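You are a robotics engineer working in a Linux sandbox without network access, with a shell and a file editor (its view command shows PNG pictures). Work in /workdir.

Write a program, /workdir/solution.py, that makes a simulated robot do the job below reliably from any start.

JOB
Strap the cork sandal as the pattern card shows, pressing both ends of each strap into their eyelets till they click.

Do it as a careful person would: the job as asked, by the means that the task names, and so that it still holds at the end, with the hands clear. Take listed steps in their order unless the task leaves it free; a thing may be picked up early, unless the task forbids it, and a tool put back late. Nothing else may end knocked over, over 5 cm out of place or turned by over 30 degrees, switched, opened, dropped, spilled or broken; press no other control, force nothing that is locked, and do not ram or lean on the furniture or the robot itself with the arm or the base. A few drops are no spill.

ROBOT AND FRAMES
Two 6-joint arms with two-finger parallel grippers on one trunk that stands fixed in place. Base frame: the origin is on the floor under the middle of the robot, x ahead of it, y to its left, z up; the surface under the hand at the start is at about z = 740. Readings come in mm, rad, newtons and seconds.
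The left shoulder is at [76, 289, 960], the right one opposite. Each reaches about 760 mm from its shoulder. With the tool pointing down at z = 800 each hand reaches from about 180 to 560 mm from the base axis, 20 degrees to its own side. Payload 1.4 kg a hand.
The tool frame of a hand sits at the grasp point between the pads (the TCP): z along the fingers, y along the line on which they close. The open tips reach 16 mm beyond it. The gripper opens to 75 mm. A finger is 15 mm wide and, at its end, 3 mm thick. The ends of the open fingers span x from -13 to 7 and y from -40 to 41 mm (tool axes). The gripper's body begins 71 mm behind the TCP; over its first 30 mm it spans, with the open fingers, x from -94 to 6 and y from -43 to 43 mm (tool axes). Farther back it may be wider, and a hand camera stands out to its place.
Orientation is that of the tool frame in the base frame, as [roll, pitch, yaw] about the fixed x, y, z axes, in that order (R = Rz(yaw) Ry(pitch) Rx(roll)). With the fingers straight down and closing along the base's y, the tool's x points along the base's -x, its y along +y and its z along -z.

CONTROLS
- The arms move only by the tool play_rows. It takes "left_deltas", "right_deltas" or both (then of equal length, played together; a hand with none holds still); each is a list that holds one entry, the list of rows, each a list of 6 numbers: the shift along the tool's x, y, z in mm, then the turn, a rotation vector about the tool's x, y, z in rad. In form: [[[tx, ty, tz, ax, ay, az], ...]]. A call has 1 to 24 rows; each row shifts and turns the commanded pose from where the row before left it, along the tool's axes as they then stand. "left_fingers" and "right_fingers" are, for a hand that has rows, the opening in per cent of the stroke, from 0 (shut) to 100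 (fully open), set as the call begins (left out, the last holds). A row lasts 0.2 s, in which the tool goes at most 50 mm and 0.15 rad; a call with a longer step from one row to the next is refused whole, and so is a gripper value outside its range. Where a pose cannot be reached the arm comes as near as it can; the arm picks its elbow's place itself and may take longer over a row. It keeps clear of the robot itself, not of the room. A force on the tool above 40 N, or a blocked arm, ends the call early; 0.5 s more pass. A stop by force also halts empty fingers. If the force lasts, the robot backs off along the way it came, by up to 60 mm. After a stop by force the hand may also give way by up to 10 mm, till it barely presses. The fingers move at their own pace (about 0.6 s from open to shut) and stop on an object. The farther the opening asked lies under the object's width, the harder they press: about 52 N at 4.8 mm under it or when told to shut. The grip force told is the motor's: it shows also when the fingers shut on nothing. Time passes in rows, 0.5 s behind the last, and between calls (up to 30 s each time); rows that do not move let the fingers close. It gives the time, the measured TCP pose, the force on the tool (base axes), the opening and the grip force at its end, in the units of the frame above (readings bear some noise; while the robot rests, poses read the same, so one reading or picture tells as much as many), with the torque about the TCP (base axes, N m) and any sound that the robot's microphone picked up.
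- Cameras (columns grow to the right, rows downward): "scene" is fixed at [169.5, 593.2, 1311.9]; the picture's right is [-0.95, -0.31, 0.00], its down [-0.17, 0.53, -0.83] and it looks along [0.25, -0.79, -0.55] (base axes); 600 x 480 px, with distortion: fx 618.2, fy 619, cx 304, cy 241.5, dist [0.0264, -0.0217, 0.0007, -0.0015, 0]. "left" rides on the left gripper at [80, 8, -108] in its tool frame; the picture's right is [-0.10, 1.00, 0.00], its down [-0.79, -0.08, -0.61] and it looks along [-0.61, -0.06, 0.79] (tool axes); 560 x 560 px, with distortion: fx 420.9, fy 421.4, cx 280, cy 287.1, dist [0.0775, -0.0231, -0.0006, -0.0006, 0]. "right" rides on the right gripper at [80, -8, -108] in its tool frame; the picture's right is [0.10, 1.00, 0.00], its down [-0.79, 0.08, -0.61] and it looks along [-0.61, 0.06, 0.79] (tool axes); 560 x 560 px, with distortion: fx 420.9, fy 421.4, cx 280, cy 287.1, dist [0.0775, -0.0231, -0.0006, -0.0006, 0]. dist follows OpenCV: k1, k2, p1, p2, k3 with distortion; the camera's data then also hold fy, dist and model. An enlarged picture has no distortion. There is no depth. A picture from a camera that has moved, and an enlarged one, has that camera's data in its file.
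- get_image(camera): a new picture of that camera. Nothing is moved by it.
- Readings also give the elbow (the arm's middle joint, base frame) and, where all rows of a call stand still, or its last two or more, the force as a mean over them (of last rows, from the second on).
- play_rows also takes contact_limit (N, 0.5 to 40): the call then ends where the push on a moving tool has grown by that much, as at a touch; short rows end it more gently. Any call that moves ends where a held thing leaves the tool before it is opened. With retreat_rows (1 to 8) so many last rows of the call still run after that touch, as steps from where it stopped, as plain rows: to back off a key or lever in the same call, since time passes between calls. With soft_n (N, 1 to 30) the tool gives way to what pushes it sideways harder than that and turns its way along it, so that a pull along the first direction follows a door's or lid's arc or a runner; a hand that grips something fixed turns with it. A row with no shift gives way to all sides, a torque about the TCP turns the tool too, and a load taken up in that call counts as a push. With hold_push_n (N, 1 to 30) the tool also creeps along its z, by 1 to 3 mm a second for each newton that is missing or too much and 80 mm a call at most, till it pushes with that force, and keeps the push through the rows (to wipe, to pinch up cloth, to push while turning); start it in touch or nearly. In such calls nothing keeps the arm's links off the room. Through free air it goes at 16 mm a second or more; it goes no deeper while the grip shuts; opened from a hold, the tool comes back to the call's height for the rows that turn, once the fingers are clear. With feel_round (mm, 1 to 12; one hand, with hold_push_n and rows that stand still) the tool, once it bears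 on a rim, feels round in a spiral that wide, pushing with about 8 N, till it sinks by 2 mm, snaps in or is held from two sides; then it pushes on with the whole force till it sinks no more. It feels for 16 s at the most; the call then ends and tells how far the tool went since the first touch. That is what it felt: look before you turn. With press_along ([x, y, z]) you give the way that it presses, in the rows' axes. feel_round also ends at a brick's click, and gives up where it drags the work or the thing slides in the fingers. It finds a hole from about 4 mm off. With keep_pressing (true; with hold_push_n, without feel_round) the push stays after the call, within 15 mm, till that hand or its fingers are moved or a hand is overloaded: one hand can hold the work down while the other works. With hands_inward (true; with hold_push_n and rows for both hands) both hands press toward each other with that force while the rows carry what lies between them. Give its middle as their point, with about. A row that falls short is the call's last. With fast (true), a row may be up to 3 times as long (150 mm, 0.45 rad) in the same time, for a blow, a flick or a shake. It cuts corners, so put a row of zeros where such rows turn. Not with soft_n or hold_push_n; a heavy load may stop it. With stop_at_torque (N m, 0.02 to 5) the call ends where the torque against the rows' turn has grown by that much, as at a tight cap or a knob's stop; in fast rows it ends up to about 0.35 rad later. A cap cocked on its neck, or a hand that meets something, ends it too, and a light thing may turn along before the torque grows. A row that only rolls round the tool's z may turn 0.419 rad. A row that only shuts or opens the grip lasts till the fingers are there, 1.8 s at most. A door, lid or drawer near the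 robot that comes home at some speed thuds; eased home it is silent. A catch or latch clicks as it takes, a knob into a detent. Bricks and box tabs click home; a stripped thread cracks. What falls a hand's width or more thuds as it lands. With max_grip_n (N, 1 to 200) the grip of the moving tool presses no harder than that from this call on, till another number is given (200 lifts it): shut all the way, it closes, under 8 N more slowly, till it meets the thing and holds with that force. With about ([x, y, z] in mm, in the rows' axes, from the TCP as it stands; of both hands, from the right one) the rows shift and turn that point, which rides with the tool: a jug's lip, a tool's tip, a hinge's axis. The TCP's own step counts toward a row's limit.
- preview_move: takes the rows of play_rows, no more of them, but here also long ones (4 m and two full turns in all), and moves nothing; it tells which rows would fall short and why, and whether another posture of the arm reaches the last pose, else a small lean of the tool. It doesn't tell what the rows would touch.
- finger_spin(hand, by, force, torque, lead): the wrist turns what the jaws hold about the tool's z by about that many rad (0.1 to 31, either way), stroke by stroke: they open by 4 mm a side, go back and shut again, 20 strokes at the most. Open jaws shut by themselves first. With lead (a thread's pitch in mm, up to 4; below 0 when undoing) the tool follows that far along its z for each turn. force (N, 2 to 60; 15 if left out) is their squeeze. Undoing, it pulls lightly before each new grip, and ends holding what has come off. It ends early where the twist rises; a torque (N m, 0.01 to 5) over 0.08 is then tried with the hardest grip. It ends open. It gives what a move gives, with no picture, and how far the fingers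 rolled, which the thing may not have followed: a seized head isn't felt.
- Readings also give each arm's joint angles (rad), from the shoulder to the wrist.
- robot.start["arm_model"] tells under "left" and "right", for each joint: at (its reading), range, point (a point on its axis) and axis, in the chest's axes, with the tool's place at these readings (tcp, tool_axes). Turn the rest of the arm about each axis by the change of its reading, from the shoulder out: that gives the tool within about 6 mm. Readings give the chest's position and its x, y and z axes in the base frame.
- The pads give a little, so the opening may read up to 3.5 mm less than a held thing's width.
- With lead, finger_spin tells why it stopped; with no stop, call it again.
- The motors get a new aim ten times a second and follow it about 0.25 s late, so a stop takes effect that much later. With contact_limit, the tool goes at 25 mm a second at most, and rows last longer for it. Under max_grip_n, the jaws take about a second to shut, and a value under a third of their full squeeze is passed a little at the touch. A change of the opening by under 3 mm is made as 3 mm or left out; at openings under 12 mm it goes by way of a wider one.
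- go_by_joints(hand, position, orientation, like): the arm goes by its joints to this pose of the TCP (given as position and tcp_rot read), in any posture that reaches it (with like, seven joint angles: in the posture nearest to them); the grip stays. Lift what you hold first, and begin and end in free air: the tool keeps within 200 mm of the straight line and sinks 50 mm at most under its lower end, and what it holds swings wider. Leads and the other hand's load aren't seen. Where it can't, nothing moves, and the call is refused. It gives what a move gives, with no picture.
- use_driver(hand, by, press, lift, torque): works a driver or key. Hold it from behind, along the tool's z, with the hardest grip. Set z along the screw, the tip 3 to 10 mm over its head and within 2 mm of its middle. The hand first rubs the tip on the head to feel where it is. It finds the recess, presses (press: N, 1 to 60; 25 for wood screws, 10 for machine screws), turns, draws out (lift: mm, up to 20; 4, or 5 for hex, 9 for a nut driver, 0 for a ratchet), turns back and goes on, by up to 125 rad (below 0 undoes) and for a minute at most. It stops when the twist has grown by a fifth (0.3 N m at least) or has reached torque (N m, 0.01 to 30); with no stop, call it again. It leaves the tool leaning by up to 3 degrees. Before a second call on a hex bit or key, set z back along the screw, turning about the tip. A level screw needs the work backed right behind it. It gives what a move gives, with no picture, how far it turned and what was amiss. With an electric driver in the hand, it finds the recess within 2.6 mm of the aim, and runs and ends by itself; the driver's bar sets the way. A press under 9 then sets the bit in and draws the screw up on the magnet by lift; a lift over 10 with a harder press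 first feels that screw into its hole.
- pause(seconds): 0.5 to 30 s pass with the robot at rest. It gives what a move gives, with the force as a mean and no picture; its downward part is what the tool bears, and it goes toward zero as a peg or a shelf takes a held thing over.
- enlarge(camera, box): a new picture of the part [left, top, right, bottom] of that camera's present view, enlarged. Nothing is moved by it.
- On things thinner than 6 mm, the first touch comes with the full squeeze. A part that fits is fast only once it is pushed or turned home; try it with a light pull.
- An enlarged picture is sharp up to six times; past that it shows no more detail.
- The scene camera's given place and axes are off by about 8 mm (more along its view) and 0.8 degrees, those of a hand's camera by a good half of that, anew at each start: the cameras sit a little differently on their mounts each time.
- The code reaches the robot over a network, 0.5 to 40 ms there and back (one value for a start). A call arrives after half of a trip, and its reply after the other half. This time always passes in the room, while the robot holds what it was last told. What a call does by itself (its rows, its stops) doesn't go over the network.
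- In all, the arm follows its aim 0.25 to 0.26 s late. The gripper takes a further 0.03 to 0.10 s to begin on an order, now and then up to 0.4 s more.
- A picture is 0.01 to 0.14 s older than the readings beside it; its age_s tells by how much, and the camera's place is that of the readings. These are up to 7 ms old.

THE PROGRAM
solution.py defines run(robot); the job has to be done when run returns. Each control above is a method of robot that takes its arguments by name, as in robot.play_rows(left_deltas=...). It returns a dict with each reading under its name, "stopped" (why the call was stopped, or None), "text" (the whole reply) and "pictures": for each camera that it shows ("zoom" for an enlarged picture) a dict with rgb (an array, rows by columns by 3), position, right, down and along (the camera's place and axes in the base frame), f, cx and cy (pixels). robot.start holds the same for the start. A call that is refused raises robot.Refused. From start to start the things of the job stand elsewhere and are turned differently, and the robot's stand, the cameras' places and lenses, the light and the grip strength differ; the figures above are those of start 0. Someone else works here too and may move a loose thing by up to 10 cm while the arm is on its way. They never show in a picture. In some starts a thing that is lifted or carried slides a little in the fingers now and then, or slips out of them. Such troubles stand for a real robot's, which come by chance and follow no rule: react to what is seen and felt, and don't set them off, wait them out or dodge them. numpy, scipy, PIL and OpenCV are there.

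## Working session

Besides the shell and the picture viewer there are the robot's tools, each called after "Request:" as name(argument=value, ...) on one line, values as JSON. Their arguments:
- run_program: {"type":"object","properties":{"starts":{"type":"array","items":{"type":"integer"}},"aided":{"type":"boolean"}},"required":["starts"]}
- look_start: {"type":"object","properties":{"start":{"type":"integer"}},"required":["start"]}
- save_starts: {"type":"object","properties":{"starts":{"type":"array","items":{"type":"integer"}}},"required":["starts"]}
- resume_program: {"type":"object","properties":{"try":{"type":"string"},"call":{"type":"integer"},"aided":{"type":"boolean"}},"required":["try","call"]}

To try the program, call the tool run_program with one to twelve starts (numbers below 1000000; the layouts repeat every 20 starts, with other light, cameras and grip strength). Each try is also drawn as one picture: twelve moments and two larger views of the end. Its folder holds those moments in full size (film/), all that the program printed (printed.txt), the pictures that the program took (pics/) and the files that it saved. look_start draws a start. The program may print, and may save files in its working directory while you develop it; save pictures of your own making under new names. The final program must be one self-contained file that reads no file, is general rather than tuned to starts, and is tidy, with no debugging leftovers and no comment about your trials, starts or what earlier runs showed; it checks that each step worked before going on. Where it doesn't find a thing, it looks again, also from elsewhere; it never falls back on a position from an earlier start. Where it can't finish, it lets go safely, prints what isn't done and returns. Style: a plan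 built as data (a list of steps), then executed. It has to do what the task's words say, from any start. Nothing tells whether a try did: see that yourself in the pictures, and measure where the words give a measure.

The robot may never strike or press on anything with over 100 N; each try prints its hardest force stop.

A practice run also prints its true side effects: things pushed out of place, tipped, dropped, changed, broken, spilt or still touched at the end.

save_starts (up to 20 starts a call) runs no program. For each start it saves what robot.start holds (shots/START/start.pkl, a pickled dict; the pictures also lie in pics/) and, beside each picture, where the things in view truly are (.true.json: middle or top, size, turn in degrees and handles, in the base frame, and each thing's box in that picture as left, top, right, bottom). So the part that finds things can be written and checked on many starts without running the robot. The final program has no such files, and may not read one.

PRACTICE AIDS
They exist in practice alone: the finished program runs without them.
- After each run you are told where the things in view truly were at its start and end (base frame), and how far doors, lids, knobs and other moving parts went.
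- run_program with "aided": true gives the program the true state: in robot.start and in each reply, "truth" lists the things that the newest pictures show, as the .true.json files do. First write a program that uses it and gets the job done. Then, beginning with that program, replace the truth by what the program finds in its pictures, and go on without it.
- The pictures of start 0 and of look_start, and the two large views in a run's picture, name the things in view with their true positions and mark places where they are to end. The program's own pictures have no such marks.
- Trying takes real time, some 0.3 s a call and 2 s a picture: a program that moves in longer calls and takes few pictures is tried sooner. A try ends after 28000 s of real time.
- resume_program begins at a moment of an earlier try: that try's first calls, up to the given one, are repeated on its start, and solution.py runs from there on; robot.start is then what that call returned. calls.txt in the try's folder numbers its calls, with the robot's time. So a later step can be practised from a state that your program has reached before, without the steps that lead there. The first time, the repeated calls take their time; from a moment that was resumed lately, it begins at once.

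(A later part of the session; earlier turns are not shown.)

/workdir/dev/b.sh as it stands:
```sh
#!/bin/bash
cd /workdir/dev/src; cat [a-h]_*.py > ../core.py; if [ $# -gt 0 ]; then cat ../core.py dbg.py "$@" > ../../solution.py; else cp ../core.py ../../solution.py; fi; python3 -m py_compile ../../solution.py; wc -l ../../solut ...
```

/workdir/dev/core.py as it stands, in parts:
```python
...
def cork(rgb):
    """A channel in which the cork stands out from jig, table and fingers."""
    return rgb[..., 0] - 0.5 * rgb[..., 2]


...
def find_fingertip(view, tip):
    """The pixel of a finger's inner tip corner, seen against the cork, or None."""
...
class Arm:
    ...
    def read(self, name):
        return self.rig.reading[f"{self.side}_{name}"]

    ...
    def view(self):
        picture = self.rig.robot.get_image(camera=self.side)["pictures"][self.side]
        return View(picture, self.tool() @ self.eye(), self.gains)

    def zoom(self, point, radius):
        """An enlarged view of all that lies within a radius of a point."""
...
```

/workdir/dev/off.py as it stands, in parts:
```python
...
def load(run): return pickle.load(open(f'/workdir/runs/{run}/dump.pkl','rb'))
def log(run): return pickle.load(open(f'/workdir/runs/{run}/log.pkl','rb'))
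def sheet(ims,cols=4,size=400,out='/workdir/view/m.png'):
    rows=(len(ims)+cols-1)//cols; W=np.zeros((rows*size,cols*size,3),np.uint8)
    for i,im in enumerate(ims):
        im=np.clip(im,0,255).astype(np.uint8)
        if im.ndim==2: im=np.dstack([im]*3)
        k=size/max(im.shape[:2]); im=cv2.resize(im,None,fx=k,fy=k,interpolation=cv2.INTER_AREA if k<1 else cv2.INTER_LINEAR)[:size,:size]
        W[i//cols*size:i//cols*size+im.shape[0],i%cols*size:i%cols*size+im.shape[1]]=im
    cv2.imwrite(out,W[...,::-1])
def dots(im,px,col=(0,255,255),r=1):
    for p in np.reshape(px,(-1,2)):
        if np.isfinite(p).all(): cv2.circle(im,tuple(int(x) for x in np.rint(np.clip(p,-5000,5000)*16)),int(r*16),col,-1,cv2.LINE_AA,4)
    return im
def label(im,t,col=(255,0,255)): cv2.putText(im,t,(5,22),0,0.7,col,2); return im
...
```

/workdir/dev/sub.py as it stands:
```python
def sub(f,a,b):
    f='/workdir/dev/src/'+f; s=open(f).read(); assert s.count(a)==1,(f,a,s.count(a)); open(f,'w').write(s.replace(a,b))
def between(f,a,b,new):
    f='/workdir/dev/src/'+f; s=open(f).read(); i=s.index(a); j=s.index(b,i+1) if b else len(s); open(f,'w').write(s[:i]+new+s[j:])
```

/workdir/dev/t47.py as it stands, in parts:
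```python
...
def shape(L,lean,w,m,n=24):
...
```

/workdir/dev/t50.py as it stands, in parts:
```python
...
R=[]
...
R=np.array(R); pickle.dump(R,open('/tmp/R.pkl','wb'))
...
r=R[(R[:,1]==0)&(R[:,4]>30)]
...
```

```bash
cd /workdir; for s in 112 980; do ls runs/049_start$s/pics | grep png | head -48 | tr '\n' ' '; echo; done; ls runs/049_start112; cat runs/049_start112/pics/$(ls runs/049_start112/pics | grep zoom.json | head -1); for s in 112 233 354 475 596 617 738 859 980 1007; do echo $s $(ls runs/049_start$s/pics | grep png | head -40 | sed 's/.*_//; s/.png//' | cut -c1 | tr -d '\n'); done
```

```text
000_left.png 000_right.png 000_scene.png 006_left.png 010_left.png 013_left.png 017_left.png 021_left.png 026_left.png 029_left.png 033_left.png 036_zoom.png 040_zoom.png 043_zoom.png 046_zoom.png 057_zoom.png 060_zoom.png 067_right.png 071_right.png 074_right.png 078_right.png 081_right.png 085_right.png 088_right.png 092_right.png 095_zoom.png 098_zoom.png 106_right.png 112_zoom.png 116_zoom.png 133_left.png 137_left.png 144_zoom.png 146_zoom.png 156_zoom.png 157_zoom.png 160_zoom.png 161_zoom.png 163_zoom.png 164_zoom.png 168_zoom.png 169_zoom.png 220_zoom.png 221_zoom.png 227_zoom.png 228_zoom.png 240_zoom.png 241_zoom.png 
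000_left.png 000_right.png 000_scene.png 006_left.png 010_left.png 014_left.png 017_left.png 021_left.png 024_left.png 028_left.png 031_left.png 035_zoom.png 038_zoom.png 045_right.png 049_right.png 052_right.png 056_right.png 059_right.png 062_right.png 066_right.png 069_right.png 072_zoom.png 076_zoom.png 079_zoom.png 082_zoom.png 092_zoom.png 095_zoom.png 099_zoom.png 106_right.png 112_zoom.png 115_zoom.png 133_left.png 137_left.png 141_zoom.png 144_zoom.png 153_zoom.png 154_zoom.png 157_zoom.png 158_zoom.png 160_zoom.png 161_zoom.png 190_zoom.png 191_zoom.png 196_zoom.png 197_zoom.png 225_left.png 230_zoom.png 233_zoom.png 
calls.txt
film
film.png
pics
printed.txt
solution.py
{"position": [319.1, -94.1, 900.8], "right": [0.2045, 0.9356, -0.2878], "down": [0.4233, 0.1805, 0.8878], "along": [0.8827, -0.3034, -0.3591], "f": 2524.4, "cx": -315.3, "cy": 649.2, "age_s": 0.044}112 lrsllllllllzzzzzzrrrrrrrrzzrzzllzzzzzzzz
233 lrsllllllllzzrrrrrrrrzzrzzllzzzzzzzzzzzz
354 lrsllllllllzzzzrrrrrrrrzzrzzllzzzzzzzzzz
475 lrsllllllllzzrrrrrrrrzzrzzllzzzzzzzzzzzz
596 lrsllllllllzzrrrrrrrrzzrzzllzzzzzzzzzzzz
617 lrsllllllllzzrrrrrrrrzzrzzllzzzzzzzzzzzz
738 lrsllllllllzzrrrrrrrrzzrzzllzzzzzzzzzzzz
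859 lrsllllllllzzrrrrrrrrzzrzzllzzzzzzzzzzzz
980 lrsllllllllzzrrrrrrrrzzzzzzzrzzllzzzzzzz
1007 lrsllllllllzzrrrrrrrrzzrzzllzzzzzzzzzzlz
```

```bash
cd /workdir; cat > dev/t77.py <<'EOF'
exec(open('/workdir/dev/off.py').read())
ims=[]
for s,ns in (112,(36,40,43,46,57,60)),(980,(72,76,79,82,92,95,99)),(354,None):
    fs=[f'runs/049_start{s}/pics/{n:03d}_zoom.png' for n in ns] if ns else sorted(glob.glob(f'runs/049_start{s}/pics/*zoom.png'))[:4]
    for f in fs: ims.append(label(cv2.imread(f)[...,::-1].copy(),f'{s} {f[-12:-9]}'))
sheet(ims,6,260)
EOF
python3 dev/t77.py
```

```text
(no output)
```

View /workdir/view/m.png

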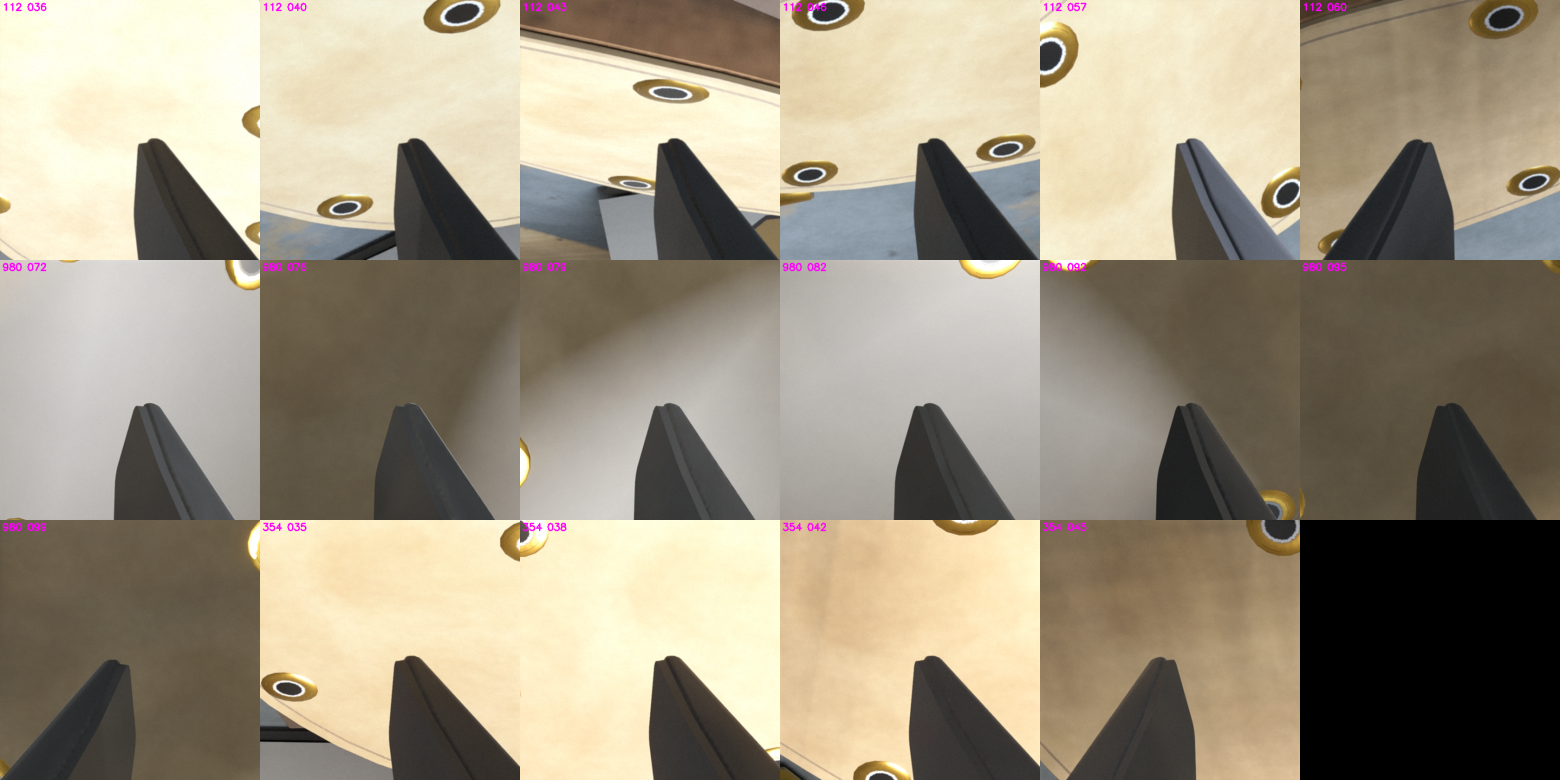

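```bash
cd /workdir; cat > dev/t78.py <<'EOF'
exec(open('/workdir/dev/off.py').read())
import os
def collect():
    out=[]
    for d in sorted(glob.glob('runs/0[345]*')):
        fs=sorted(glob.glob(d+'/pics/*.png'))
        if len(fs)<20 or not fs[3].endswith('left.png'): continue
        side=None; seenr=False; stage=0
        for f in fs[3:]:
            k=f.split('_')[-1][:-4]
            if k!='zoom':
                if stage==0 and k=='right': stage=1
                if stage==2: break
                side=k; continue
            if stage==1: stage=2
            j=json.load(open(f[:-3]+'json')); out.append((f,side,j))
    return out
class Stub:
    def __init__(s,f,side,j):
        s.rgb=np.float32(cv2.imread(f)[...,::-1]); s.f=j['f']; h,w=s.rgb.shape[:2]; s.c=np.array([w/2,h/2]); s.finger=1 if j['cx']<w/2 else -1
        s.depth=142.5-0.06*(37.5*s.finger-8*(1 if side=='left' else -1))*(1 if side=='left' else -1)
    def scale(s,t): return s.f/s.depth
    def project(s,t): return s.c
def new(view,tip):
    scale, (column, row) = view.scale(tip), view.project(tip)
    smooth = cv2.GaussianBlur(view.rgb, (0, 0), 1.5)
    warmth = (smooth[..., 0] - smooth[..., 2]) / (smooth[..., 0] + smooth[..., 2] + 20)
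    res=[]
    for image, share in itertools.product((np.log(np.maximum(cork(smooth),0)+10), warmth), (0.5, 0.75, 0.25)):
        behind = np.median(image[:max(int(row - 6 * scale), 10)])
        finger = np.percentile(image[int(row + 6 * scale):], 15)
        grey = cv2.morphologyEx(np.uint8(image < finger + share * (behind - finger)), cv2.MORPH_OPEN, np.ones((5, 5)))
        _, labels = cv2.connectedComponents(grey)
        res.append(None)
        if not labels[-1].any(): continue
        mask = labels == np.bincount(labels[-1][labels[-1] > 0]).argmax()
        top = mask.any(axis=1).argmax()
        if abs(top - row) > 8 * scale: continue
        near, far = (np.flatnonzero(mask[int(top + depth * scale)]) for depth in (1.0, 4.0))
        inner = near[0] if tip[1] > 0 else near[-1]
        if abs(inner - column) > 10 * scale or not 1.5 < len(near) / scale < 4.5 or len(far) / scale > 7.5: continue
        res[-1]=np.array([inner, top, len(near), len(far)], float)/scale
    return res
if __name__=='__main__':
    D=collect(); print(len(D)); R=[]
    for f,side,j in D:
        v=Stub(f,side,j); tip=np.array([7,37.5*v.finger,16]); o=find_fingertip(v,tip)
        R.append((f,side,v.finger,None if o is None else o/v.scale(tip),new(v,tip)))
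    pickle.dump(R,open('/tmp/tips.pkl','wb'))
    print('old fails',sum(r[3] is None for r in R))
    for k in range(6):
        both=np.array([(r[4][k][:2]-r[3])*[r[2],1] for r in R if r[3] is not None and r[4][k] is not None]); W=np.array([r[4][k][2:] for r in R if r[4][k] is not None])
        print(k,'fails',sum(r[4][k] is None for r in R),'diff med',np.median(both,0),'p1,p99',np.percentile(both,[1,99],axis=0).ravel(),'max',np.abs(both).max(0),'widths',np.percentile(W,[0,5,50,95,100],axis=0).T.ravel())
    print('all fail',[r[0] for r in R if all(x is None for x in r[4])])
EOF
python3 dev/t78.py
```

```text
238
old fails 35
0 fails 15 diff med [0. 0.] p1,p99 [-0.86 -0.22  0.06  0.06] max [0.86 0.45] widths [2.96 3.34 3.62 3.91 4.17 5.19 5.97 6.51 7.02 7.37]
1 fails 26 diff med [-0.06 -0.06] p1,p99 [-0.92 -0.29  0.    0.  ] max [0.92 0.33] widths [3.18 3.51 3.69 4.02 4.23 5.41 6.13 6.62 7.19 7.43]
2 fails 24 diff med [0.06 0.06] p1,p99 [-0.75 -0.17  0.88  0.17] max [1.95 0.28] widths [1.84 2.81 3.41 3.75 4.04 3.12 4.21 6.29 6.9  7.33]
3 fails 36 diff med [0. 0.] p1,p99 [-0.06  0.    0.12  0.06] max [0.17 0.06] widths [1.5  2.61 3.56 3.89 4.04 3.51 3.91 6.35 7.02 7.33]
4 fails 38 diff med [-0.06 -0.06] p1,p99 [-0.52 -0.22  0.    0.  ] max [0.58 0.35] widths [1.67 2.82 3.68 4.   4.17 3.57 4.12 6.56 7.19 7.47]
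5 fails 38 diff med [0.12 0.11] p1,p99 [-0.    0.06  0.86  0.41] max [2.06 0.72] widths [1.5  2.28 3.34 3.74 3.92 2.95 3.63 5.97 6.9  7.21]
all fail ['runs/035_start50/pics/652_zoom.png', 'runs/035_start50/pics/681_zoom.png', 'runs/035_start50/pics/683_zoom.png', 'runs/035_start50/pics/783_zoom.png', 'runs/035_start50/pics/786_zoom.png', 'runs/036_start50/pics/1063_zoom.png', 'runs/036_start50/pics/1067_zoom.png', 'runs/036_start50/pics/1129_zoom.png', 'runs/036_start50/pics/1132_zoom.png', 'runs/036_start50/pics/628_zoom.png', 'runs/036_start50/pics/630_zoom.png']
```

```bash
cd /workdir; cat > dev/t79.py <<'EOF'
exec(open('/workdir/dev/t78.py').read().split("if __name__")[0])
R=[r for r in pickle.load(open('/tmp/tips.pkl','rb')) if int(r[0].split('/')[-1].split('_')[0])<130]; print(len(R),'old fails',sum(r[3] is None for r in R),[sum(r[4][k] is None for r in R) for k in range(6)])
ims=[]
for f,side,fg,o,n in R:
    if n[0] is None or (o is not None and np.abs(n[0][:2]-o).max()>0.25):
        j=json.load(open(f[:-3]+'json')); v=Stub(f,side,j); s=v.scale(0); im=v.rgb.astype(np.uint8).copy()
        if o is not None: dots(im,o*s,(255,0,0),3)
        if n[0] is not None: dots(im,n[0][:2]*s,(0,255,0),2)
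        c=(next(x for x in n if x is not None)[:2]*s).astype(int); im=im[max(c[1]-70,0):c[1]+130,max(c[0]-100,0):c[0]+100]
        ims.append(label(np.ascontiguousarray(im),f[5:8]+f[14:17]+''.join('x' if x is None else 'o' for x in n)))
print(len(ims)); sheet(ims[:24],6,260)
EOF
python3 dev/t79.py
```

```text
226 old fails 23 [3, 14, 12, 24, 27, 26]
41
```

View /workdir/view/m.png

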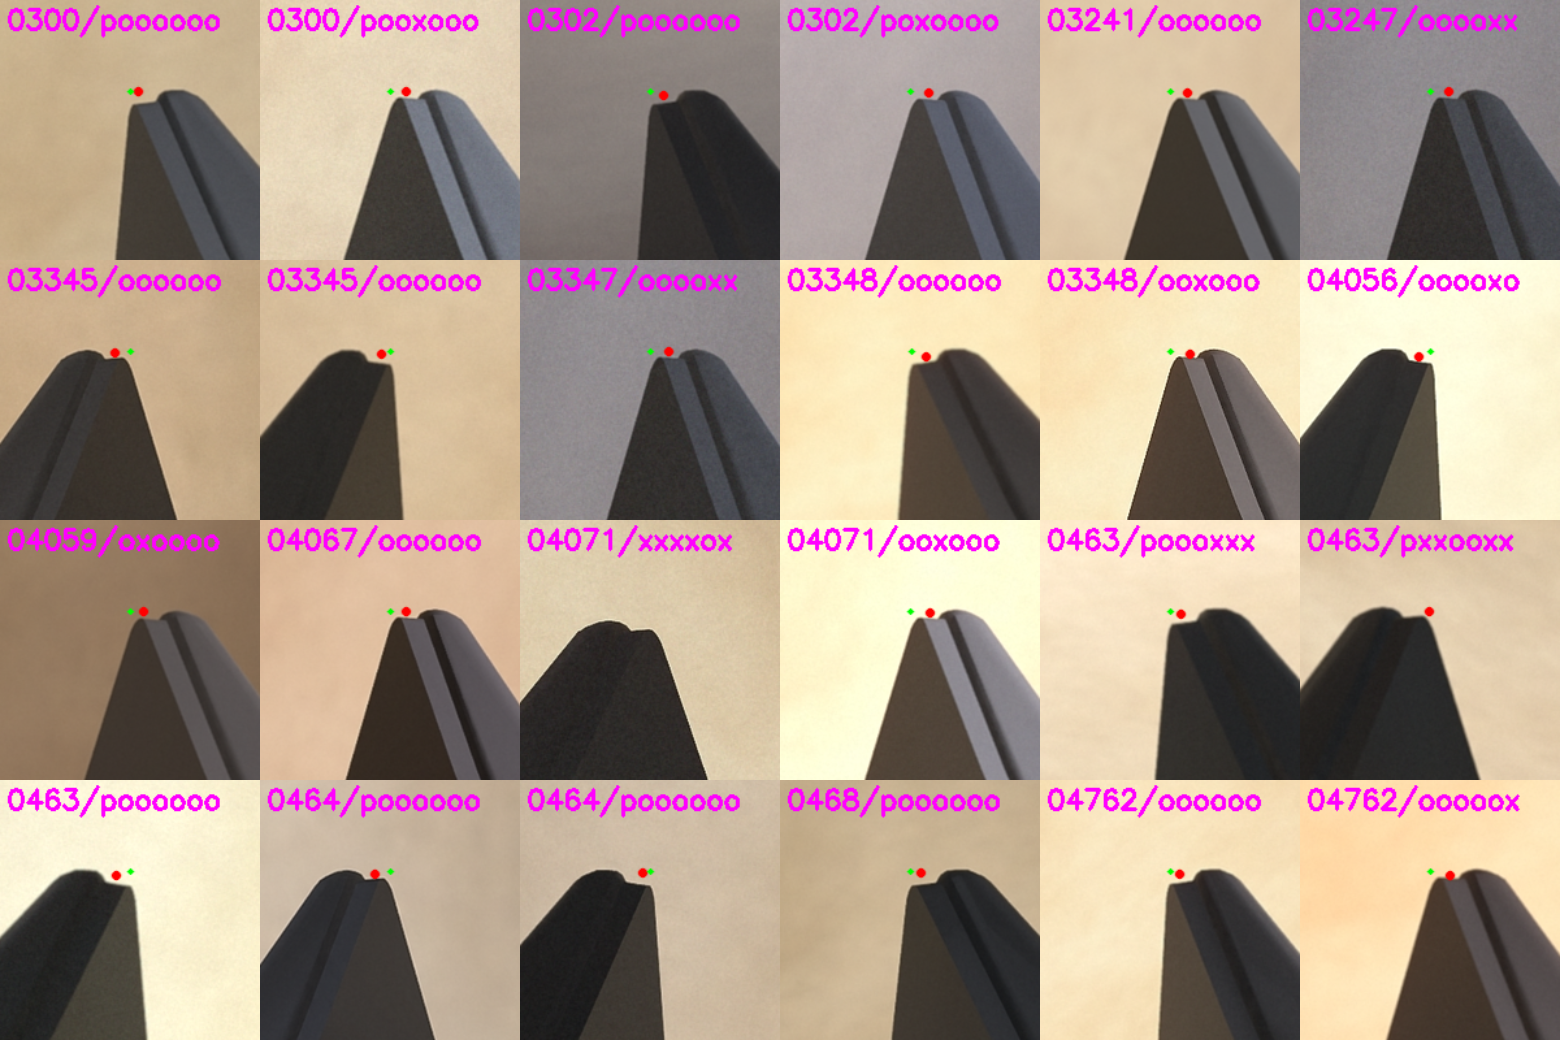

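```bash
cd /workdir; cat > /tmp/ed.py <<'EOF'
exec(open('/workdir/dev/sub.py').read())
between('c_see.py','def find_fingertip','def find_ring','''def find_fingertip(view, tip):
    """The pixel of a finger's inner tip corner, seen dark against the cork, or None."""
    scale, (column, row) = view.scale(tip), view.project(tip)
    image = np.log(np.maximum(cork(cv2.GaussianBlur(view.rgb, (0, 0), 1.5)), 0) + 10)
    behind = np.median(image[:max(int(row - 6 * scale), 10)])
    finger = np.percentile(image[int(row + 6 * scale):], 15)
    for share in (0.5, 0.25, 0.75):
        dark = np.uint8(image < finger + share * (behind - finger))
        _, labels = cv2.connectedComponents(cv2.morphologyEx(dark, cv2.MORPH_OPEN, np.ones((5, 5))))
        mask = labels == 1 + np.bincount(labels[-1], minlength=2)[1:].argmax()
        top = mask.any(axis=1).argmax()
        if abs(top - row) < 8 * scale:
            near, far = (np.flatnonzero(mask[int(top + depth * scale)]) for depth in (1.0, 4.0))
            if 2.8 < len(near) / scale < 4.5 and 5 < len(far) / scale < 8.5 and abs(near.mean() - column) < 10 * scale:
                return np.array([near[0] if tip[1] > 0 else near[-1], top], float)
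    return None


''')
EOF
python3 /tmp/ed.py; dev/b.sh; cat > dev/t80.py <<'EOF'
exec(open('/workdir/dev/t78.py').read().split("if __name__")[0])
R=[r for r in pickle.load(open('/tmp/tips.pkl','rb')) if int(r[0].split('/')[-1].split('_')[0])<130]
rng=np.random.default_rng(0); fails=[0,0]; d=[]; groups=collections.defaultdict(list); ims=[]
for f,side,fg,o,n in R:
    j=json.load(open(f[:-3]+'json')); v=Stub(f,side,j); tip=np.array([7,37.5*fg,16]); s=v.scale(0); raw=v.rgb.copy()
    a=find_fingertip(v,tip); v.rgb=np.float32(raw*[rng.uniform(.85,1.15),1,rng.uniform(.8,1.25)]); b=find_fingertip(v,tip)
    fails[0]+=a is None; fails[1]+=b is None
    if a is not None and b is not None: d.append(np.abs(a-b).max()/s)
    if a is not None: groups[f.split('/')[1].split('start')[1],side,fg].append((a-[j['cx'],j['cy']])/s)
print(len(R),fails,'gain effect',np.percentile(d,[50,95,100]))
print('repeat spread',np.percentile([np.ptp(g,axis=0).max() for g in groups.values() if len(g)>1],[50,90,100]),sum(len(g)>1 for g in groups.values()))
EOF
python3 dev/t80.py; python3 dev/lint.py | head -2
```

```text
1753 ../../solution.py
226 [0, 0] gain effect [0.   0.06 0.06]
repeat spread [0.   0.13 0.45] 17
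[]
[]
```

```bash
cd /workdir; rm -rf dev/src_bak8; cp -r dev/src dev/src_bak8; cp solution.py dev/sol_050.py; md5sum solution.py
```

```text
0bc41d4a9d22a04a44a4a9c33c84626b  solution.py
```

Request:
run_program(starts=[2101,3242,4383,5424,6565,7606,8748,9889,10930,12071], aided=false)

```text
start 2101: the program ran to its end; ended at 849 s after 668 calls; force stops 0; side effects: none; picture: runs/050_start2101/film.png
truly, at the start (base frame, mm): red strap middle [385.0, -41.0, 744.0]; red strap end middle [306.0, -37.0, 746.0], turned -93.0 degrees; red strap end middle [464.0, -44.0, 746.0], turned -92.0 degrees; white strap middle [387.0, 170.0, 744.0]; white strap end middle [299.0, 173.0, 746.0], turned -92.0 degrees; white strap end middle [475.0, 168.0, 746.0], turned -92.0 degrees; green strap middle [348.0, -102.0, 744.0]; green strap end middle [251.0, -110.0, 746.0], turned -85.0 degrees; green strap end middle [446.0, -92.0, 746.0], turned -85.0 degrees; black strap middle [366.0, 111.0, 743.0]; black strap end middle [256.0, 113.0, 746.0], turned -91.0 degrees; black strap end middle [477.0, 110.0, 746.0], turned -91.0 degrees; heel tip middle [296.0, 314.0, 762.0], turned 180.0 degrees; heel plate middle [374.0, 314.0, 759.0], turned 180.0 degrees; cork sandal sole middle [385.0, 31.0, 760.0], turned 0.0 degrees; block heel middle [449.0, 314.0, 764.0], turned 180.0 degrees
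truly, at the end (base frame, mm): red strap middle [438.0, 32.0, 812.0]; red strap end middle [458.0, 65.0, 775.0], turned -174.0 degrees; red strap end middle [414.0, -3.0, 775.0], turned -158.0 degrees; white strap middle [438.0, 30.0, 819.0]; white strap end middle [458.0, 0.0, 775.0], turned -34.0 degrees; white strap end middle [414.0, 63.0, 775.0], turned 8.0 degrees; green strap middle [374.0, 32.0, 826.0]; green strap end middle [369.0, 47.0, 775.0], turned -133.0 degrees; green strap end middle [370.0, 5.0, 775.0], turned -159.0 degrees; black strap middle [313.0, 18.0, 831.0]; black strap end middle [315.0, 9.0, 775.0], turned 1.0 degrees; black strap end middle [315.0, 51.0, 775.0], turned -25.0 degrees; stretcher handle middle [200.0, -388.0, 766.0], turned 90.0 degrees; parts board middle [375.0, 362.0, 752.0], turned -90.0 degrees; heel block middle [420.0, -330.0, 762.0], turned -90.0 degrees; knurled wheel middle [435.0, -415.0, 774.0], turned 89.0 degrees
All straps are in.

start 3242: the program ran to its end; ended at 693 s after 556 calls; force stops 0; side effects: none; picture: runs/050_start3242/film.png
truly, at the start (base frame, mm): red strap middle [509.0, -245.0, 744.0]; red strap end middle [430.0, -241.0, 746.0], turned -93.0 degrees; red strap end middle [588.0, -249.0, 746.0], turned -93.0 degrees; white strap middle [476.0, 90.0, 744.0]; white strap end middle [388.0, 89.0, 746.0], turned -89.0 degrees; white strap end middle [564.0, 93.0, 746.0], turned -89.0 degrees; green strap middle [450.0, -327.0, 744.0]; green strap end middle [359.0, -364.0, 746.0], turned -68.0 degrees; green strap end middle [540.0, -289.0, 746.0], turned -68.0 degrees; black strap middle [479.0, 18.0, 743.0]; black strap end middle [369.0, 18.0, 746.0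], turned -90.0 degrees; black strap end middle [590.0, 19.0, 746.0], turned -90.0 degrees; heel tip middle [396.0, 164.0, 762.0], turned 180.0 degrees; cork sandal sole middle [485.0, -119.0, 760.0], turned 0.0 degrees; heel plate middle [474.0, 164.0, 759.0], turned 180.0 degrees; cork filler middle [407.0, 252.0, 759.0], turned -180.0 degrees
truly, at the end (base frame, mm): red strap middle [540.0, -119.0, 812.0]; red strap end middle [559.0, -85.0, 775.0], turned -163.0 degrees; red strap end middle [515.0, -153.0, 775.0], turned -174.0 degrees; white strap middle [538.0, -120.0, 818.0]; white strap end middle [559.0, -150.0, 775.0], turned -53.0 degrees; white strap end middle [514.0, -87.0, 775.0], turned 1.0 degrees; green strap middle [470.0, -118.0, 827.0]; green strap end middle [470.0, -102.0, 775.0], turned -140.0 degrees; green strap end middle [470.0, -145.0, 775.0], turned -161.0 degrees; black strap middle [415.0, -125.0, 833.0]; black strap end middle [416.0, -141.0, 775.0], turned -68.0 degrees; black strap end middle [416.0, -98.0, 775.0], turned -18.0 degrees; unsoled court shoe middle [475.0, 371.0, 830.0], turned -180.0 degrees; stretcher handle middle [300.0, -538.0, 766.0], turned 90.0 degrees; leather sole middle [475.0, 495.0, 782.0], turned -180.0 degrees; parts board middle [475.0, 212.0, 752.0], turned -90.0 degrees
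All straps are in.

start 4383: the program ran to its end; ended at 792 s after 675 calls; force stops 0; side effects: none; picture: runs/050_start4383/film.png
truly, at the start (base frame, mm): red strap middle [427.0, -227.0, 744.0]; red strap end middle [348.0, -222.0, 746.0], turned -93.0 degrees; red strap end middle [506.0, -231.0, 746.0], turned -93.0 degrees; white strap middle [448.0, 65.0, 744.0]; white strap end middle [363.0, 43.0, 746.0], turned -75.0 degrees; white strap end middle [533.0, 88.0, 746.0], turned -75.0 degrees; green strap middle [411.0, -287.0, 744.0]; green strap end middle [313.0, -295.0, 746.0], turned -85.0 degrees; green strap end middle [508.0, -279.0, 746.0], turned -85.0 degrees; black strap middle [417.0, 6.0, 743.0]; black strap end middle [310.0, 32.0, 746.0], turned -103.0 degrees; black strap end middle [525.0, -20.0, 746.0], turned -103.0 degrees; heel tip middle [346.0, 164.0, 762.0], turned 180.0 degrees; heel plate middle [424.0, 164.0, 759.0], turned 180.0 degrees; cork sandal sole middle [435.0, -119.0, 760.0], turned 0.0 degrees; cork filler middle [357.0, 252.0, 759.0], turned -180.0 degrees
truly, at the end (base frame, mm): red strap middle [489.0, -117.0, 812.0]; red strap end middle [509.0, -84.0, 775.0], turned -176.0 degrees; red strap end middle [465.0, -152.0, 775.0], turned -162.0 degrees; white strap middle [490.0, -119.0, 818.0]; white strap end middle [509.0, -149.0, 775.0], turned -54.0 degrees; white strap end middle [465.0, -86.0, 775.0], turned -6.0 degrees; green strap middle [426.0, -117.0, 826.0]; green strap end middle [421.0, -102.0, 775.0], turned -143.0 degrees; green strap end middle [421.0, -144.0, 775.0], turned -157.0 degrees; black strap middle [364.0, -130.0, 831.0]; black strap end middle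 [367.0, -140.0, 775.0], turned -68.0 degrees; black strap end middle [367.0, -98.0, 775.0], turned -18.0 degrees; unsoled court shoe middle [425.0, 371.0, 830.0], turned -180.0 degrees; leather sole middle [425.0, 495.0, 782.0], turned -180.0 degrees; heel tip middle [346.0, 164.0, 762.0], turned 180.0 degrees; parts board middle [425.0, 212.0, 752.0], turned -90.0 degrees
All straps are in.

start 5424: the program ran to its end; ended at 771 s after 616 calls; force stops 0; side effects: none; picture: runs/050_start5424/film.png
truly, at the start (base frame, mm): red strap middle [448.0, -173.0, 744.0]; red strap end middle [369.0, -173.0, 746.0], turned -90.0 degrees; red strap end middle [527.0, -173.0, 746.0], turned -90.0 degrees; white strap middle [512.0, 129.0, 744.0]; white strap end middle [433.0, 92.0, 746.0], turned -65.0 degrees; white strap end middle [591.0, 168.0, 746.0], turned -64.0 degrees; green strap middle [408.0, -216.0, 744.0]; green strap end middle [311.0, -227.0, 746.0], turned -83.0 degrees; green strap end middle [505.0, -204.0, 746.0], turned -83.0 degrees; black strap middle [457.0, 29.0, 743.0]; black strap end middle [347.0, 32.0, 746.0], turned -91.0 degrees; black strap end middle [568.0, 27.0, 746.0], turned -91.0 degrees; heel tip middle [346.0, 214.0, 762.0], turned 180.0 degrees; heel plate middle [424.0, 214.0, 759.0], turned 180.0 degrees; cork sandal sole middle [435.0, -69.0, 760.0], turned 0.0 degrees; cork filler middle [357.0, 302.0, 759.0], turned -180.0 degrees
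truly, at the end (base frame, mm): red strap middle [488.0, -70.0, 812.0]; red strap end middle [508.0, -36.0, 775.0], turned -174.0 degrees; red strap end middle [464.0, -104.0, 775.0], turned -166.0 degrees; white strap middle [489.0, -71.0, 818.0]; white strap end middle [508.0, -101.0, 775.0], turned -38.0 degrees; white strap end middle [464.0, -38.0, 775.0], turned 1.0 degrees; green strap middle [424.0, -69.0, 826.0]; green strap end middle [420.0, -53.0, 775.0], turned -159.0 degrees; green strap end middle [419.0, -95.0, 775.0], turned -155.0 degrees; black strap middle [362.0, -81.0, 831.0]; black strap end middle [365.0, -91.0, 775.0], turned -28.0 degrees; black strap end middle [366.0, -49.0, 775.0], turned -16.0 degrees; unsoled court shoe middle [425.0, 421.0, 830.0], turned -180.0 degrees; cork filler middle [357.0, 302.0, 759.0], turned -180.0 degrees; heel tip middle [346.0, 214.0, 762.0], turned 180.0 degrees; stretcher handle middle [250.0, -488.0, 766.0], turned 90.0 degrees
All straps are in.

start 6565: the program ran to its end; ended at 721 s after 568 calls; force stops 0; side effects: none; picture: runs/050_start6565/film.png
truly, at the start (base frame, mm): red strap middle [468.0, -138.0, 744.0]; red strap end middle [390.0, -154.0, 746.0], turned -78.0 degrees; red strap end middle [545.0, -122.0, 746.0], turned -78.0 degrees; white strap middle [439.0, 154.0, 744.0]; white strap end middle [353.0, 137.0, 746.0], turned -79.0 degrees; white strap end middle [526.0, 171.0, 746.0], turned -79.0 degrees; green strap middle [437.0, -217.0, 744.0]; green strap end middle [339.0, -219.0, 746.0], turned -89.0 degrees; green strap end middle [535.0, -214.0, 746.0], turned -89.0 degrees; black strap middle [421.0, 77.0, 743.0]; black strap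 end middle [311.0, 71.0, 746.0], turned -87.0 degrees; black strap end middle [532.0, 83.0, 746.0], turned -87.0 degrees; stretcher handle middle [250.0, -438.0, 766.0], turned 90.0 degrees; spindle rest middle [250.0, -540.0, 752.0], turned -90.0 degrees; cone spindle middle [250.0, -576.0, 766.0], turned 90.0 degrees; heel tip middle [346.0, 264.0, 762.0], turned 180.0 degrees
truly, at the end (base frame, mm): red strap middle [488.0, -18.0, 812.0]; red strap end middle [508.0, 15.0, 775.0], turned -169.0 degrees; red strap end middle [464.0, -53.0, 775.0], turned -165.0 degrees; white strap middle [489.0, -19.0, 818.0]; white strap end middle [508.0, -50.0, 775.0], turned -40.0 degrees; white strap end middle [464.0, 13.0, 775.0], turned 2.0 degrees; green strap middle [422.0, -17.0, 826.0]; green strap end middle [419.0, -3.0, 775.0], turned -164.0 degrees; green strap end middle [420.0, -45.0, 775.0], turned -155.0 degrees; black strap middle [365.0, -32.0, 831.0]; black strap end middle [365.0, -41.0, 775.0], turned -30.0 degrees; black strap end middle [365.0, 1.0, 775.0], turned -6.0 degrees; cork filler middle [357.0, 352.0, 759.0], turned -180.0 degrees; heel tip middle [346.0, 264.0, 762.0], turned 180.0 degrees; stretcher handle middle [250.0, -438.0, 766.0], turned 90.0 degrees; unsoled court shoe middle [425.0, 471.0, 830.0], turned -180.0 degrees
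All straps are in.

start 7606: the program ran to its end; ended at 801 s after 625 calls; force stops 0; side effects: none; picture: runs/050_start7606/film.png
truly, at the start (base frame, mm): red strap middle [336.0, -175.0, 744.0]; red strap end middle [258.0, -163.0, 746.0], turned -99.0 degrees; red strap end middle [414.0, -186.0, 746.0], turned -98.0 degrees; white strap middle [348.0, 69.0, 744.0]; white strap end middle [262.0, 86.0, 746.0], turned -101.0 degrees; white strap end middle [435.0, 52.0, 746.0], turned -101.0 degrees; green strap middle [380.0, -273.0, 744.0]; green strap end middle [285.0, -247.0, 746.0], turned -105.0 degrees; green strap end middle [475.0, -298.0, 746.0], turned -105.0 degrees; black strap middle [389.0, 37.0, 743.0]; black strap end middle [278.0, 41.0, 746.0], turned -92.0 degrees; black strap end middle [499.0, 33.0, 746.0], turned -92.0 degrees; cork sandal sole middle [385.0, -69.0, 760.0], turned 0.0 degrees; heel tip middle [296.0, 214.0, 762.0], turned 180.0 degrees; heel plate middle [374.0, 214.0, 759.0], turned 180.0 degrees; block heel middle [449.0, 214.0, 764.0], turned 180.0 degrees
truly, at the end (base frame, mm): red strap middle [437.0, -69.0, 812.0]; red strap end middle [458.0, -35.0, 775.0], turned -179.0 degrees; red strap end middle [414.0, -103.0, 775.0], turned -160.0 degrees; white strap middle [439.0, -70.0, 818.0]; white strap end middle [458.0, -100.0, 775.0], turned -51.0 degrees; white strap end middle [414.0, -38.0, 775.0], turned 1.0 degrees; green strap middle [374.0, -68.0, 826.0]; green strap end middle [369.0, -53.0, 775.0], turned -159.0 degrees; green strap end middle [370.0, -95.0, 775.0], turned -157.0 degrees; black strap middle [313.0, -80.0, 831.0]; black strap end middle [315.0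, -91.0, 775.0], turned -33.0 degrees; black strap end middle [316.0, -49.0, 775.0], turned -18.0 degrees; unsoled court shoe middle [375.0, 421.0, 830.0], turned -180.0 degrees; cork filler middle [307.0, 302.0, 759.0], turned -180.0 degrees; heel tip middle [296.0, 214.0, 762.0], turned 180.0 degrees; parts board middle [375.0, 262.0, 752.0], turned -90.0 degrees
All straps are in.

start 8748: the program ran to its end; ended at 724 s after 556 calls; force stops 0; side effects: none; picture: runs/050_start8748/film.png
truly, at the start (base frame, mm): red strap middle [417.0, -209.0, 744.0]; red strap end middle [338.0, -202.0, 746.0], turned -94.0 degrees; red strap end middle [496.0, -214.0, 746.0], turned -94.0 degrees; white strap middle [399.0, 86.0, 744.0]; white strap end middle [311.0, 94.0, 746.0], turned -95.0 degrees; white strap end middle [486.0, 79.0, 746.0], turned -95.0 degrees; green strap middle [436.0, -292.0, 744.0]; green strap end middle [341.0, -268.0, 746.0], turned -104.0 degrees; green strap end middle [531.0, -315.0, 746.0], turned -104.0 degrees; black strap middle [418.0, -21.0, 743.0]; black strap end middle [310.0, 3.0, 746.0], turned -102.0 degrees; black strap end middle [526.0, -44.0, 746.0], turned -102.0 degrees; heel tip middle [346.0, 164.0, 762.0], turned 180.0 degrees; heel plate middle [424.0, 164.0, 759.0], turned 180.0 degrees; cork sandal sole middle [435.0, -119.0, 760.0], turned 0.0 degrees; cork filler middle [357.0, 252.0, 759.0], turned -180.0 degrees
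truly, at the end (base frame, mm): red strap middle [488.0, -119.0, 812.0]; red strap end middle [508.0, -85.0, 775.0], turned -173.0 degrees; red strap end middle [464.0, -153.0, 775.0], turned -162.0 degrees; white strap middle [487.0, -120.0, 818.0]; white strap end middle [508.0, -150.0, 775.0], turned -57.0 degrees; white strap end middle [464.0, -87.0, 776.0], turned -1.0 degrees; green strap middle [425.0, -119.0, 826.0]; green strap end middle [419.0, -103.0, 775.0], turned -151.0 degrees; green strap end middle [420.0, -145.0, 775.0], turned -154.0 degrees; black strap middle [362.0, -131.0, 831.0]; black strap end middle [365.0, -141.0, 775.0], turned -63.0 degrees; black strap end middle [365.0, -99.0, 775.0], turned -24.0 degrees; unsoled court shoe middle [425.0, 371.0, 830.0], turned -180.0 degrees; cork filler middle [357.0, 252.0, 759.0], turned -180.0 degrees; heel tip middle [346.0, 164.0, 762.0], turned 180.0 degrees; leather sole middle [425.0, 495.0, 782.0], turned -180.0 degrees
All straps are in.

start 9889: the program ran to its end; ended at 747 s after 601 calls; force stops 0; side effects: none; picture: runs/050_start9889/film.png
truly, at the start (base frame, mm): red strap middle [425.0, -52.0, 744.0]; red strap end middle [346.0, -63.0, 746.0], turned -82.0 degrees; red strap end middle [503.0, -41.0, 746.0], turned -82.0 degrees; white strap middle [408.0, 228.0, 744.0]; white strap end middle [322.0, 208.0, 746.0], turned -77.0 degrees; white strap end middle [494.0, 248.0, 746.0], turned -77.0 degrees; green strap middle [437.0, -161.0, 744.0]; green strap end middle [340.0, -177.0, 746.0], turned -80.0 degrees; green strap end middle [534.0, -143.0, 746.0], turned -80.0 degrees; black strap middle [426.0, 159.0, 743.0]; black strap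 end middle [315.0, 153.0, 746.0], turned -87.0 degrees; black strap end middle [536.0, 165.0, 746.0], turned -87.0 degrees; heel tip middle [346.0, 314.0, 762.0], turned -180.0 degrees; cork sandal sole middle [435.0, 31.0, 760.0], turned 0.0 degrees; heel plate middle [424.0, 314.0, 759.0], turned -180.0 degrees; block heel middle [499.0, 314.0, 764.0], turned -180.0 degrees
truly, at the end (base frame, mm): red strap middle [489.0, 32.0, 813.0]; red strap end middle [508.0, 65.0, 775.0], turned -169.0 degrees; red strap end middle [464.0, -3.0, 775.0], turned -161.0 degrees; white strap middle [489.0, 30.0, 818.0]; white strap end middle [508.0, 0.0, 775.0], turned -45.0 degrees; white strap end middle [464.0, 62.0, 775.0], turned 9.0 degrees; green strap middle [425.0, 32.0, 826.0]; green strap end middle [420.0, 47.0, 775.0], turned -142.0 degrees; green strap end middle [420.0, 5.0, 775.0], turned -158.0 degrees; black strap middle [366.0, 18.0, 831.0]; black strap end middle [366.0, 9.0, 775.0], turned -34.0 degrees; black strap end middle [366.0, 51.0, 775.0], turned -10.0 degrees; stretcher handle middle [250.0, -388.0, 766.0], turned 90.0 degrees; parts board middle [425.0, 362.0, 752.0], turned -90.0 degrees; spindle rest middle [250.0, -490.0, 752.0], turned -90.0 degrees; unsoled court shoe middle [425.0, 521.0, 830.0], turned -180.0 degrees
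All straps are in.

start 10930: the program ran to its end; ended at 722 s after 558 calls; force stops 0; side effects: none; picture: runs/050_start10930/film.png
truly, at the start (base frame, mm): red strap middle [343.0, -162.0, 744.0]; red strap end middle [265.0, -168.0, 746.0], turned -85.0 degrees; red strap end middle [422.0, -155.0, 746.0], turned -85.0 degrees; white strap middle [363.0, 111.0, 744.0]; white strap end middle [276.0, 125.0, 746.0], turned -99.0 degrees; white strap end middle [450.0, 98.0, 746.0], turned -99.0 degrees; green strap middle [302.0, -255.0, 744.0]; green strap end middle [398.0, -277.0, 746.0], turned -103.0 degrees; black strap middle [325.0, 18.0, 743.0]; black strap end middle [214.0, 14.0, 746.0], turned -88.0 degrees; black strap end middle [435.0, 23.0, 746.0], turned -88.0 degrees; cork sandal sole middle [335.0, -69.0, 760.0], turned 0.0 degrees; heel tip middle [246.0, 214.0, 762.0], turned 180.0 degrees; heel plate middle [324.0, 214.0, 759.0], turned 180.0 degrees; heel block middle [370.0, -430.0, 762.0], turned -90.0 degrees; block heel middle [399.0, 214.0, 764.0], turned 180.0 degrees
truly, at the end (base frame, mm): red strap middle [389.0, -68.0, 812.0]; red strap end middle [408.0, -34.0, 775.0], turned -171.0 degrees; red strap end middle [364.0, -103.0, 775.0], turned -163.0 degrees; white strap middle [388.0, -69.0, 818.0]; white strap end middle [408.0, -100.0, 775.0], turned -53.0 degrees; white strap end middle [364.0, -37.0, 775.0], turned -6.0 degrees; green strap middle [324.0, -67.0, 826.0]; green strap end middle [319.0, -53.0, 775.0], turned -143.0 degrees; green strap end middle [320.0, -95.0, 775.0], turned -160.0 degrees; black strap middle [262.0, -80.0, 832.0]; black strap end middle [266.0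, -91.0, 775.0], turned -40.0 degrees; black strap end middle [265.0, -49.0, 775.0], turned -29.0 degrees; unsoled court shoe middle [325.0, 421.0, 830.0], turned -180.0 degrees; cork filler middle [257.0, 302.0, 759.0], turned -180.0 degrees; heel tip middle [246.0, 214.0, 762.0], turned 180.0 degrees; rubber tread middle [387.0, 302.0, 760.0], turned -180.0 degrees
All straps are in.

start 12071: the program ran to its end; ended at 790 s after 615 calls; force stops 0; side effects: none; picture: runs/050_start12071/film.png
truly, at the start (base frame, mm): red strap middle [363.0, -178.0, 746.0]; red strap end middle [289.0, -206.0, 746.0], turned -67.0 degrees; red strap end middle [437.0, -151.0, 746.0], turned -70.0 degrees; white strap middle [365.0, 97.0, 745.0]; white strap end middle [293.0, 46.0, 746.0], turned -53.0 degrees; white strap end middle [439.0, 144.0, 746.0], turned -59.0 degrees; green strap middle [318.0, -187.0, 743.0]; green strap end middle [221.0, -175.0, 746.0], turned -96.0 degrees; green strap end middle [415.0, -199.0, 746.0], turned -97.0 degrees; black strap middle [332.0, 63.0, 743.0]; black strap end middle [222.0, 74.0, 746.0], turned -94.0 degrees; black strap end middle [441.0, 51.0, 746.0], turned -97.0 degrees; heel tip middle [246.0, 214.0, 762.0], turned 180.0 degrees; heel plate middle [324.0, 214.0, 759.0], turned 180.0 degrees; cork sandal sole middle [335.0, -69.0, 760.0], turned 0.0 degrees; block heel middle [399.0, 214.0, 764.0], turned 180.0 degrees
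truly, at the end (base frame, mm): red strap middle [389.0, -68.0, 813.0]; red strap end middle [408.0, -34.0, 775.0], turned -149.0 degrees; red strap end middle [365.0, -103.0, 775.0], turned -179.0 degrees; white strap middle [390.0, -69.0, 817.0]; white strap end middle [408.0, -99.0, 775.0], turned -49.0 degrees; white strap end middle [364.0, -37.0, 775.0], turned -7.0 degrees; green strap middle [324.0, -66.0, 826.0]; green strap end middle [319.0, -52.0, 775.0], turned -129.0 degrees; green strap end middle [320.0, -95.0, 775.0], turned -177.0 degrees; black strap middle [262.0, -79.0, 832.0]; black strap end middle [266.0, -92.0, 775.0], turned -49.0 degrees; black strap end middle [265.0, -49.0, 775.0], turned -17.0 degrees; unsoled court shoe middle [325.0, 421.0, 830.0], turned -180.0 degrees; cork filler middle [257.0, 302.0, 759.0], turned -180.0 degrees; rubber tread middle [387.0, 302.0, 760.0], turned -180.0 degrees; heel block middle [370.0, -430.0, 762.0], turned -90.0 degrees
All straps are in.
```

```bash
cd /workdir; cat > dev/t81.py <<'EOF'
exec(open('/workdir/dev/off.py').read())
ims=[]
for s in (8748,12071):
    fs=[f for f in sorted(glob.glob(f'runs/050_start{s}/pics/*.png')) if 'zoom' not in f][-2:]
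    for f in fs: ims.append(label(cv2.imread(f)[...,::-1][20:340,100:460].copy(),f'{s} {f.split("/")[-1]}'))
sheet(ims,2,640)
EOF
python3 dev/t81.py; grep -c "snap" runs/050_start*/calls.txt; tail -2 runs/050_start8748/calls.txt | cut -c1-200
```

```text
runs/050_start10930/calls.txt:0
runs/050_start12071/calls.txt:0
runs/050_start2101/calls.txt:0
runs/050_start3242/calls.txt:0
runs/050_start4383/calls.txt:0
runs/050_start5424/calls.txt:0
runs/050_start6565/calls.txt:0
runs/050_start7606/calls.txt:0
runs/050_start8748/calls.txt:0
runs/050_start9889/calls.txt:0
555 720.4 s preview_move
556 723.8 s play_rows
```

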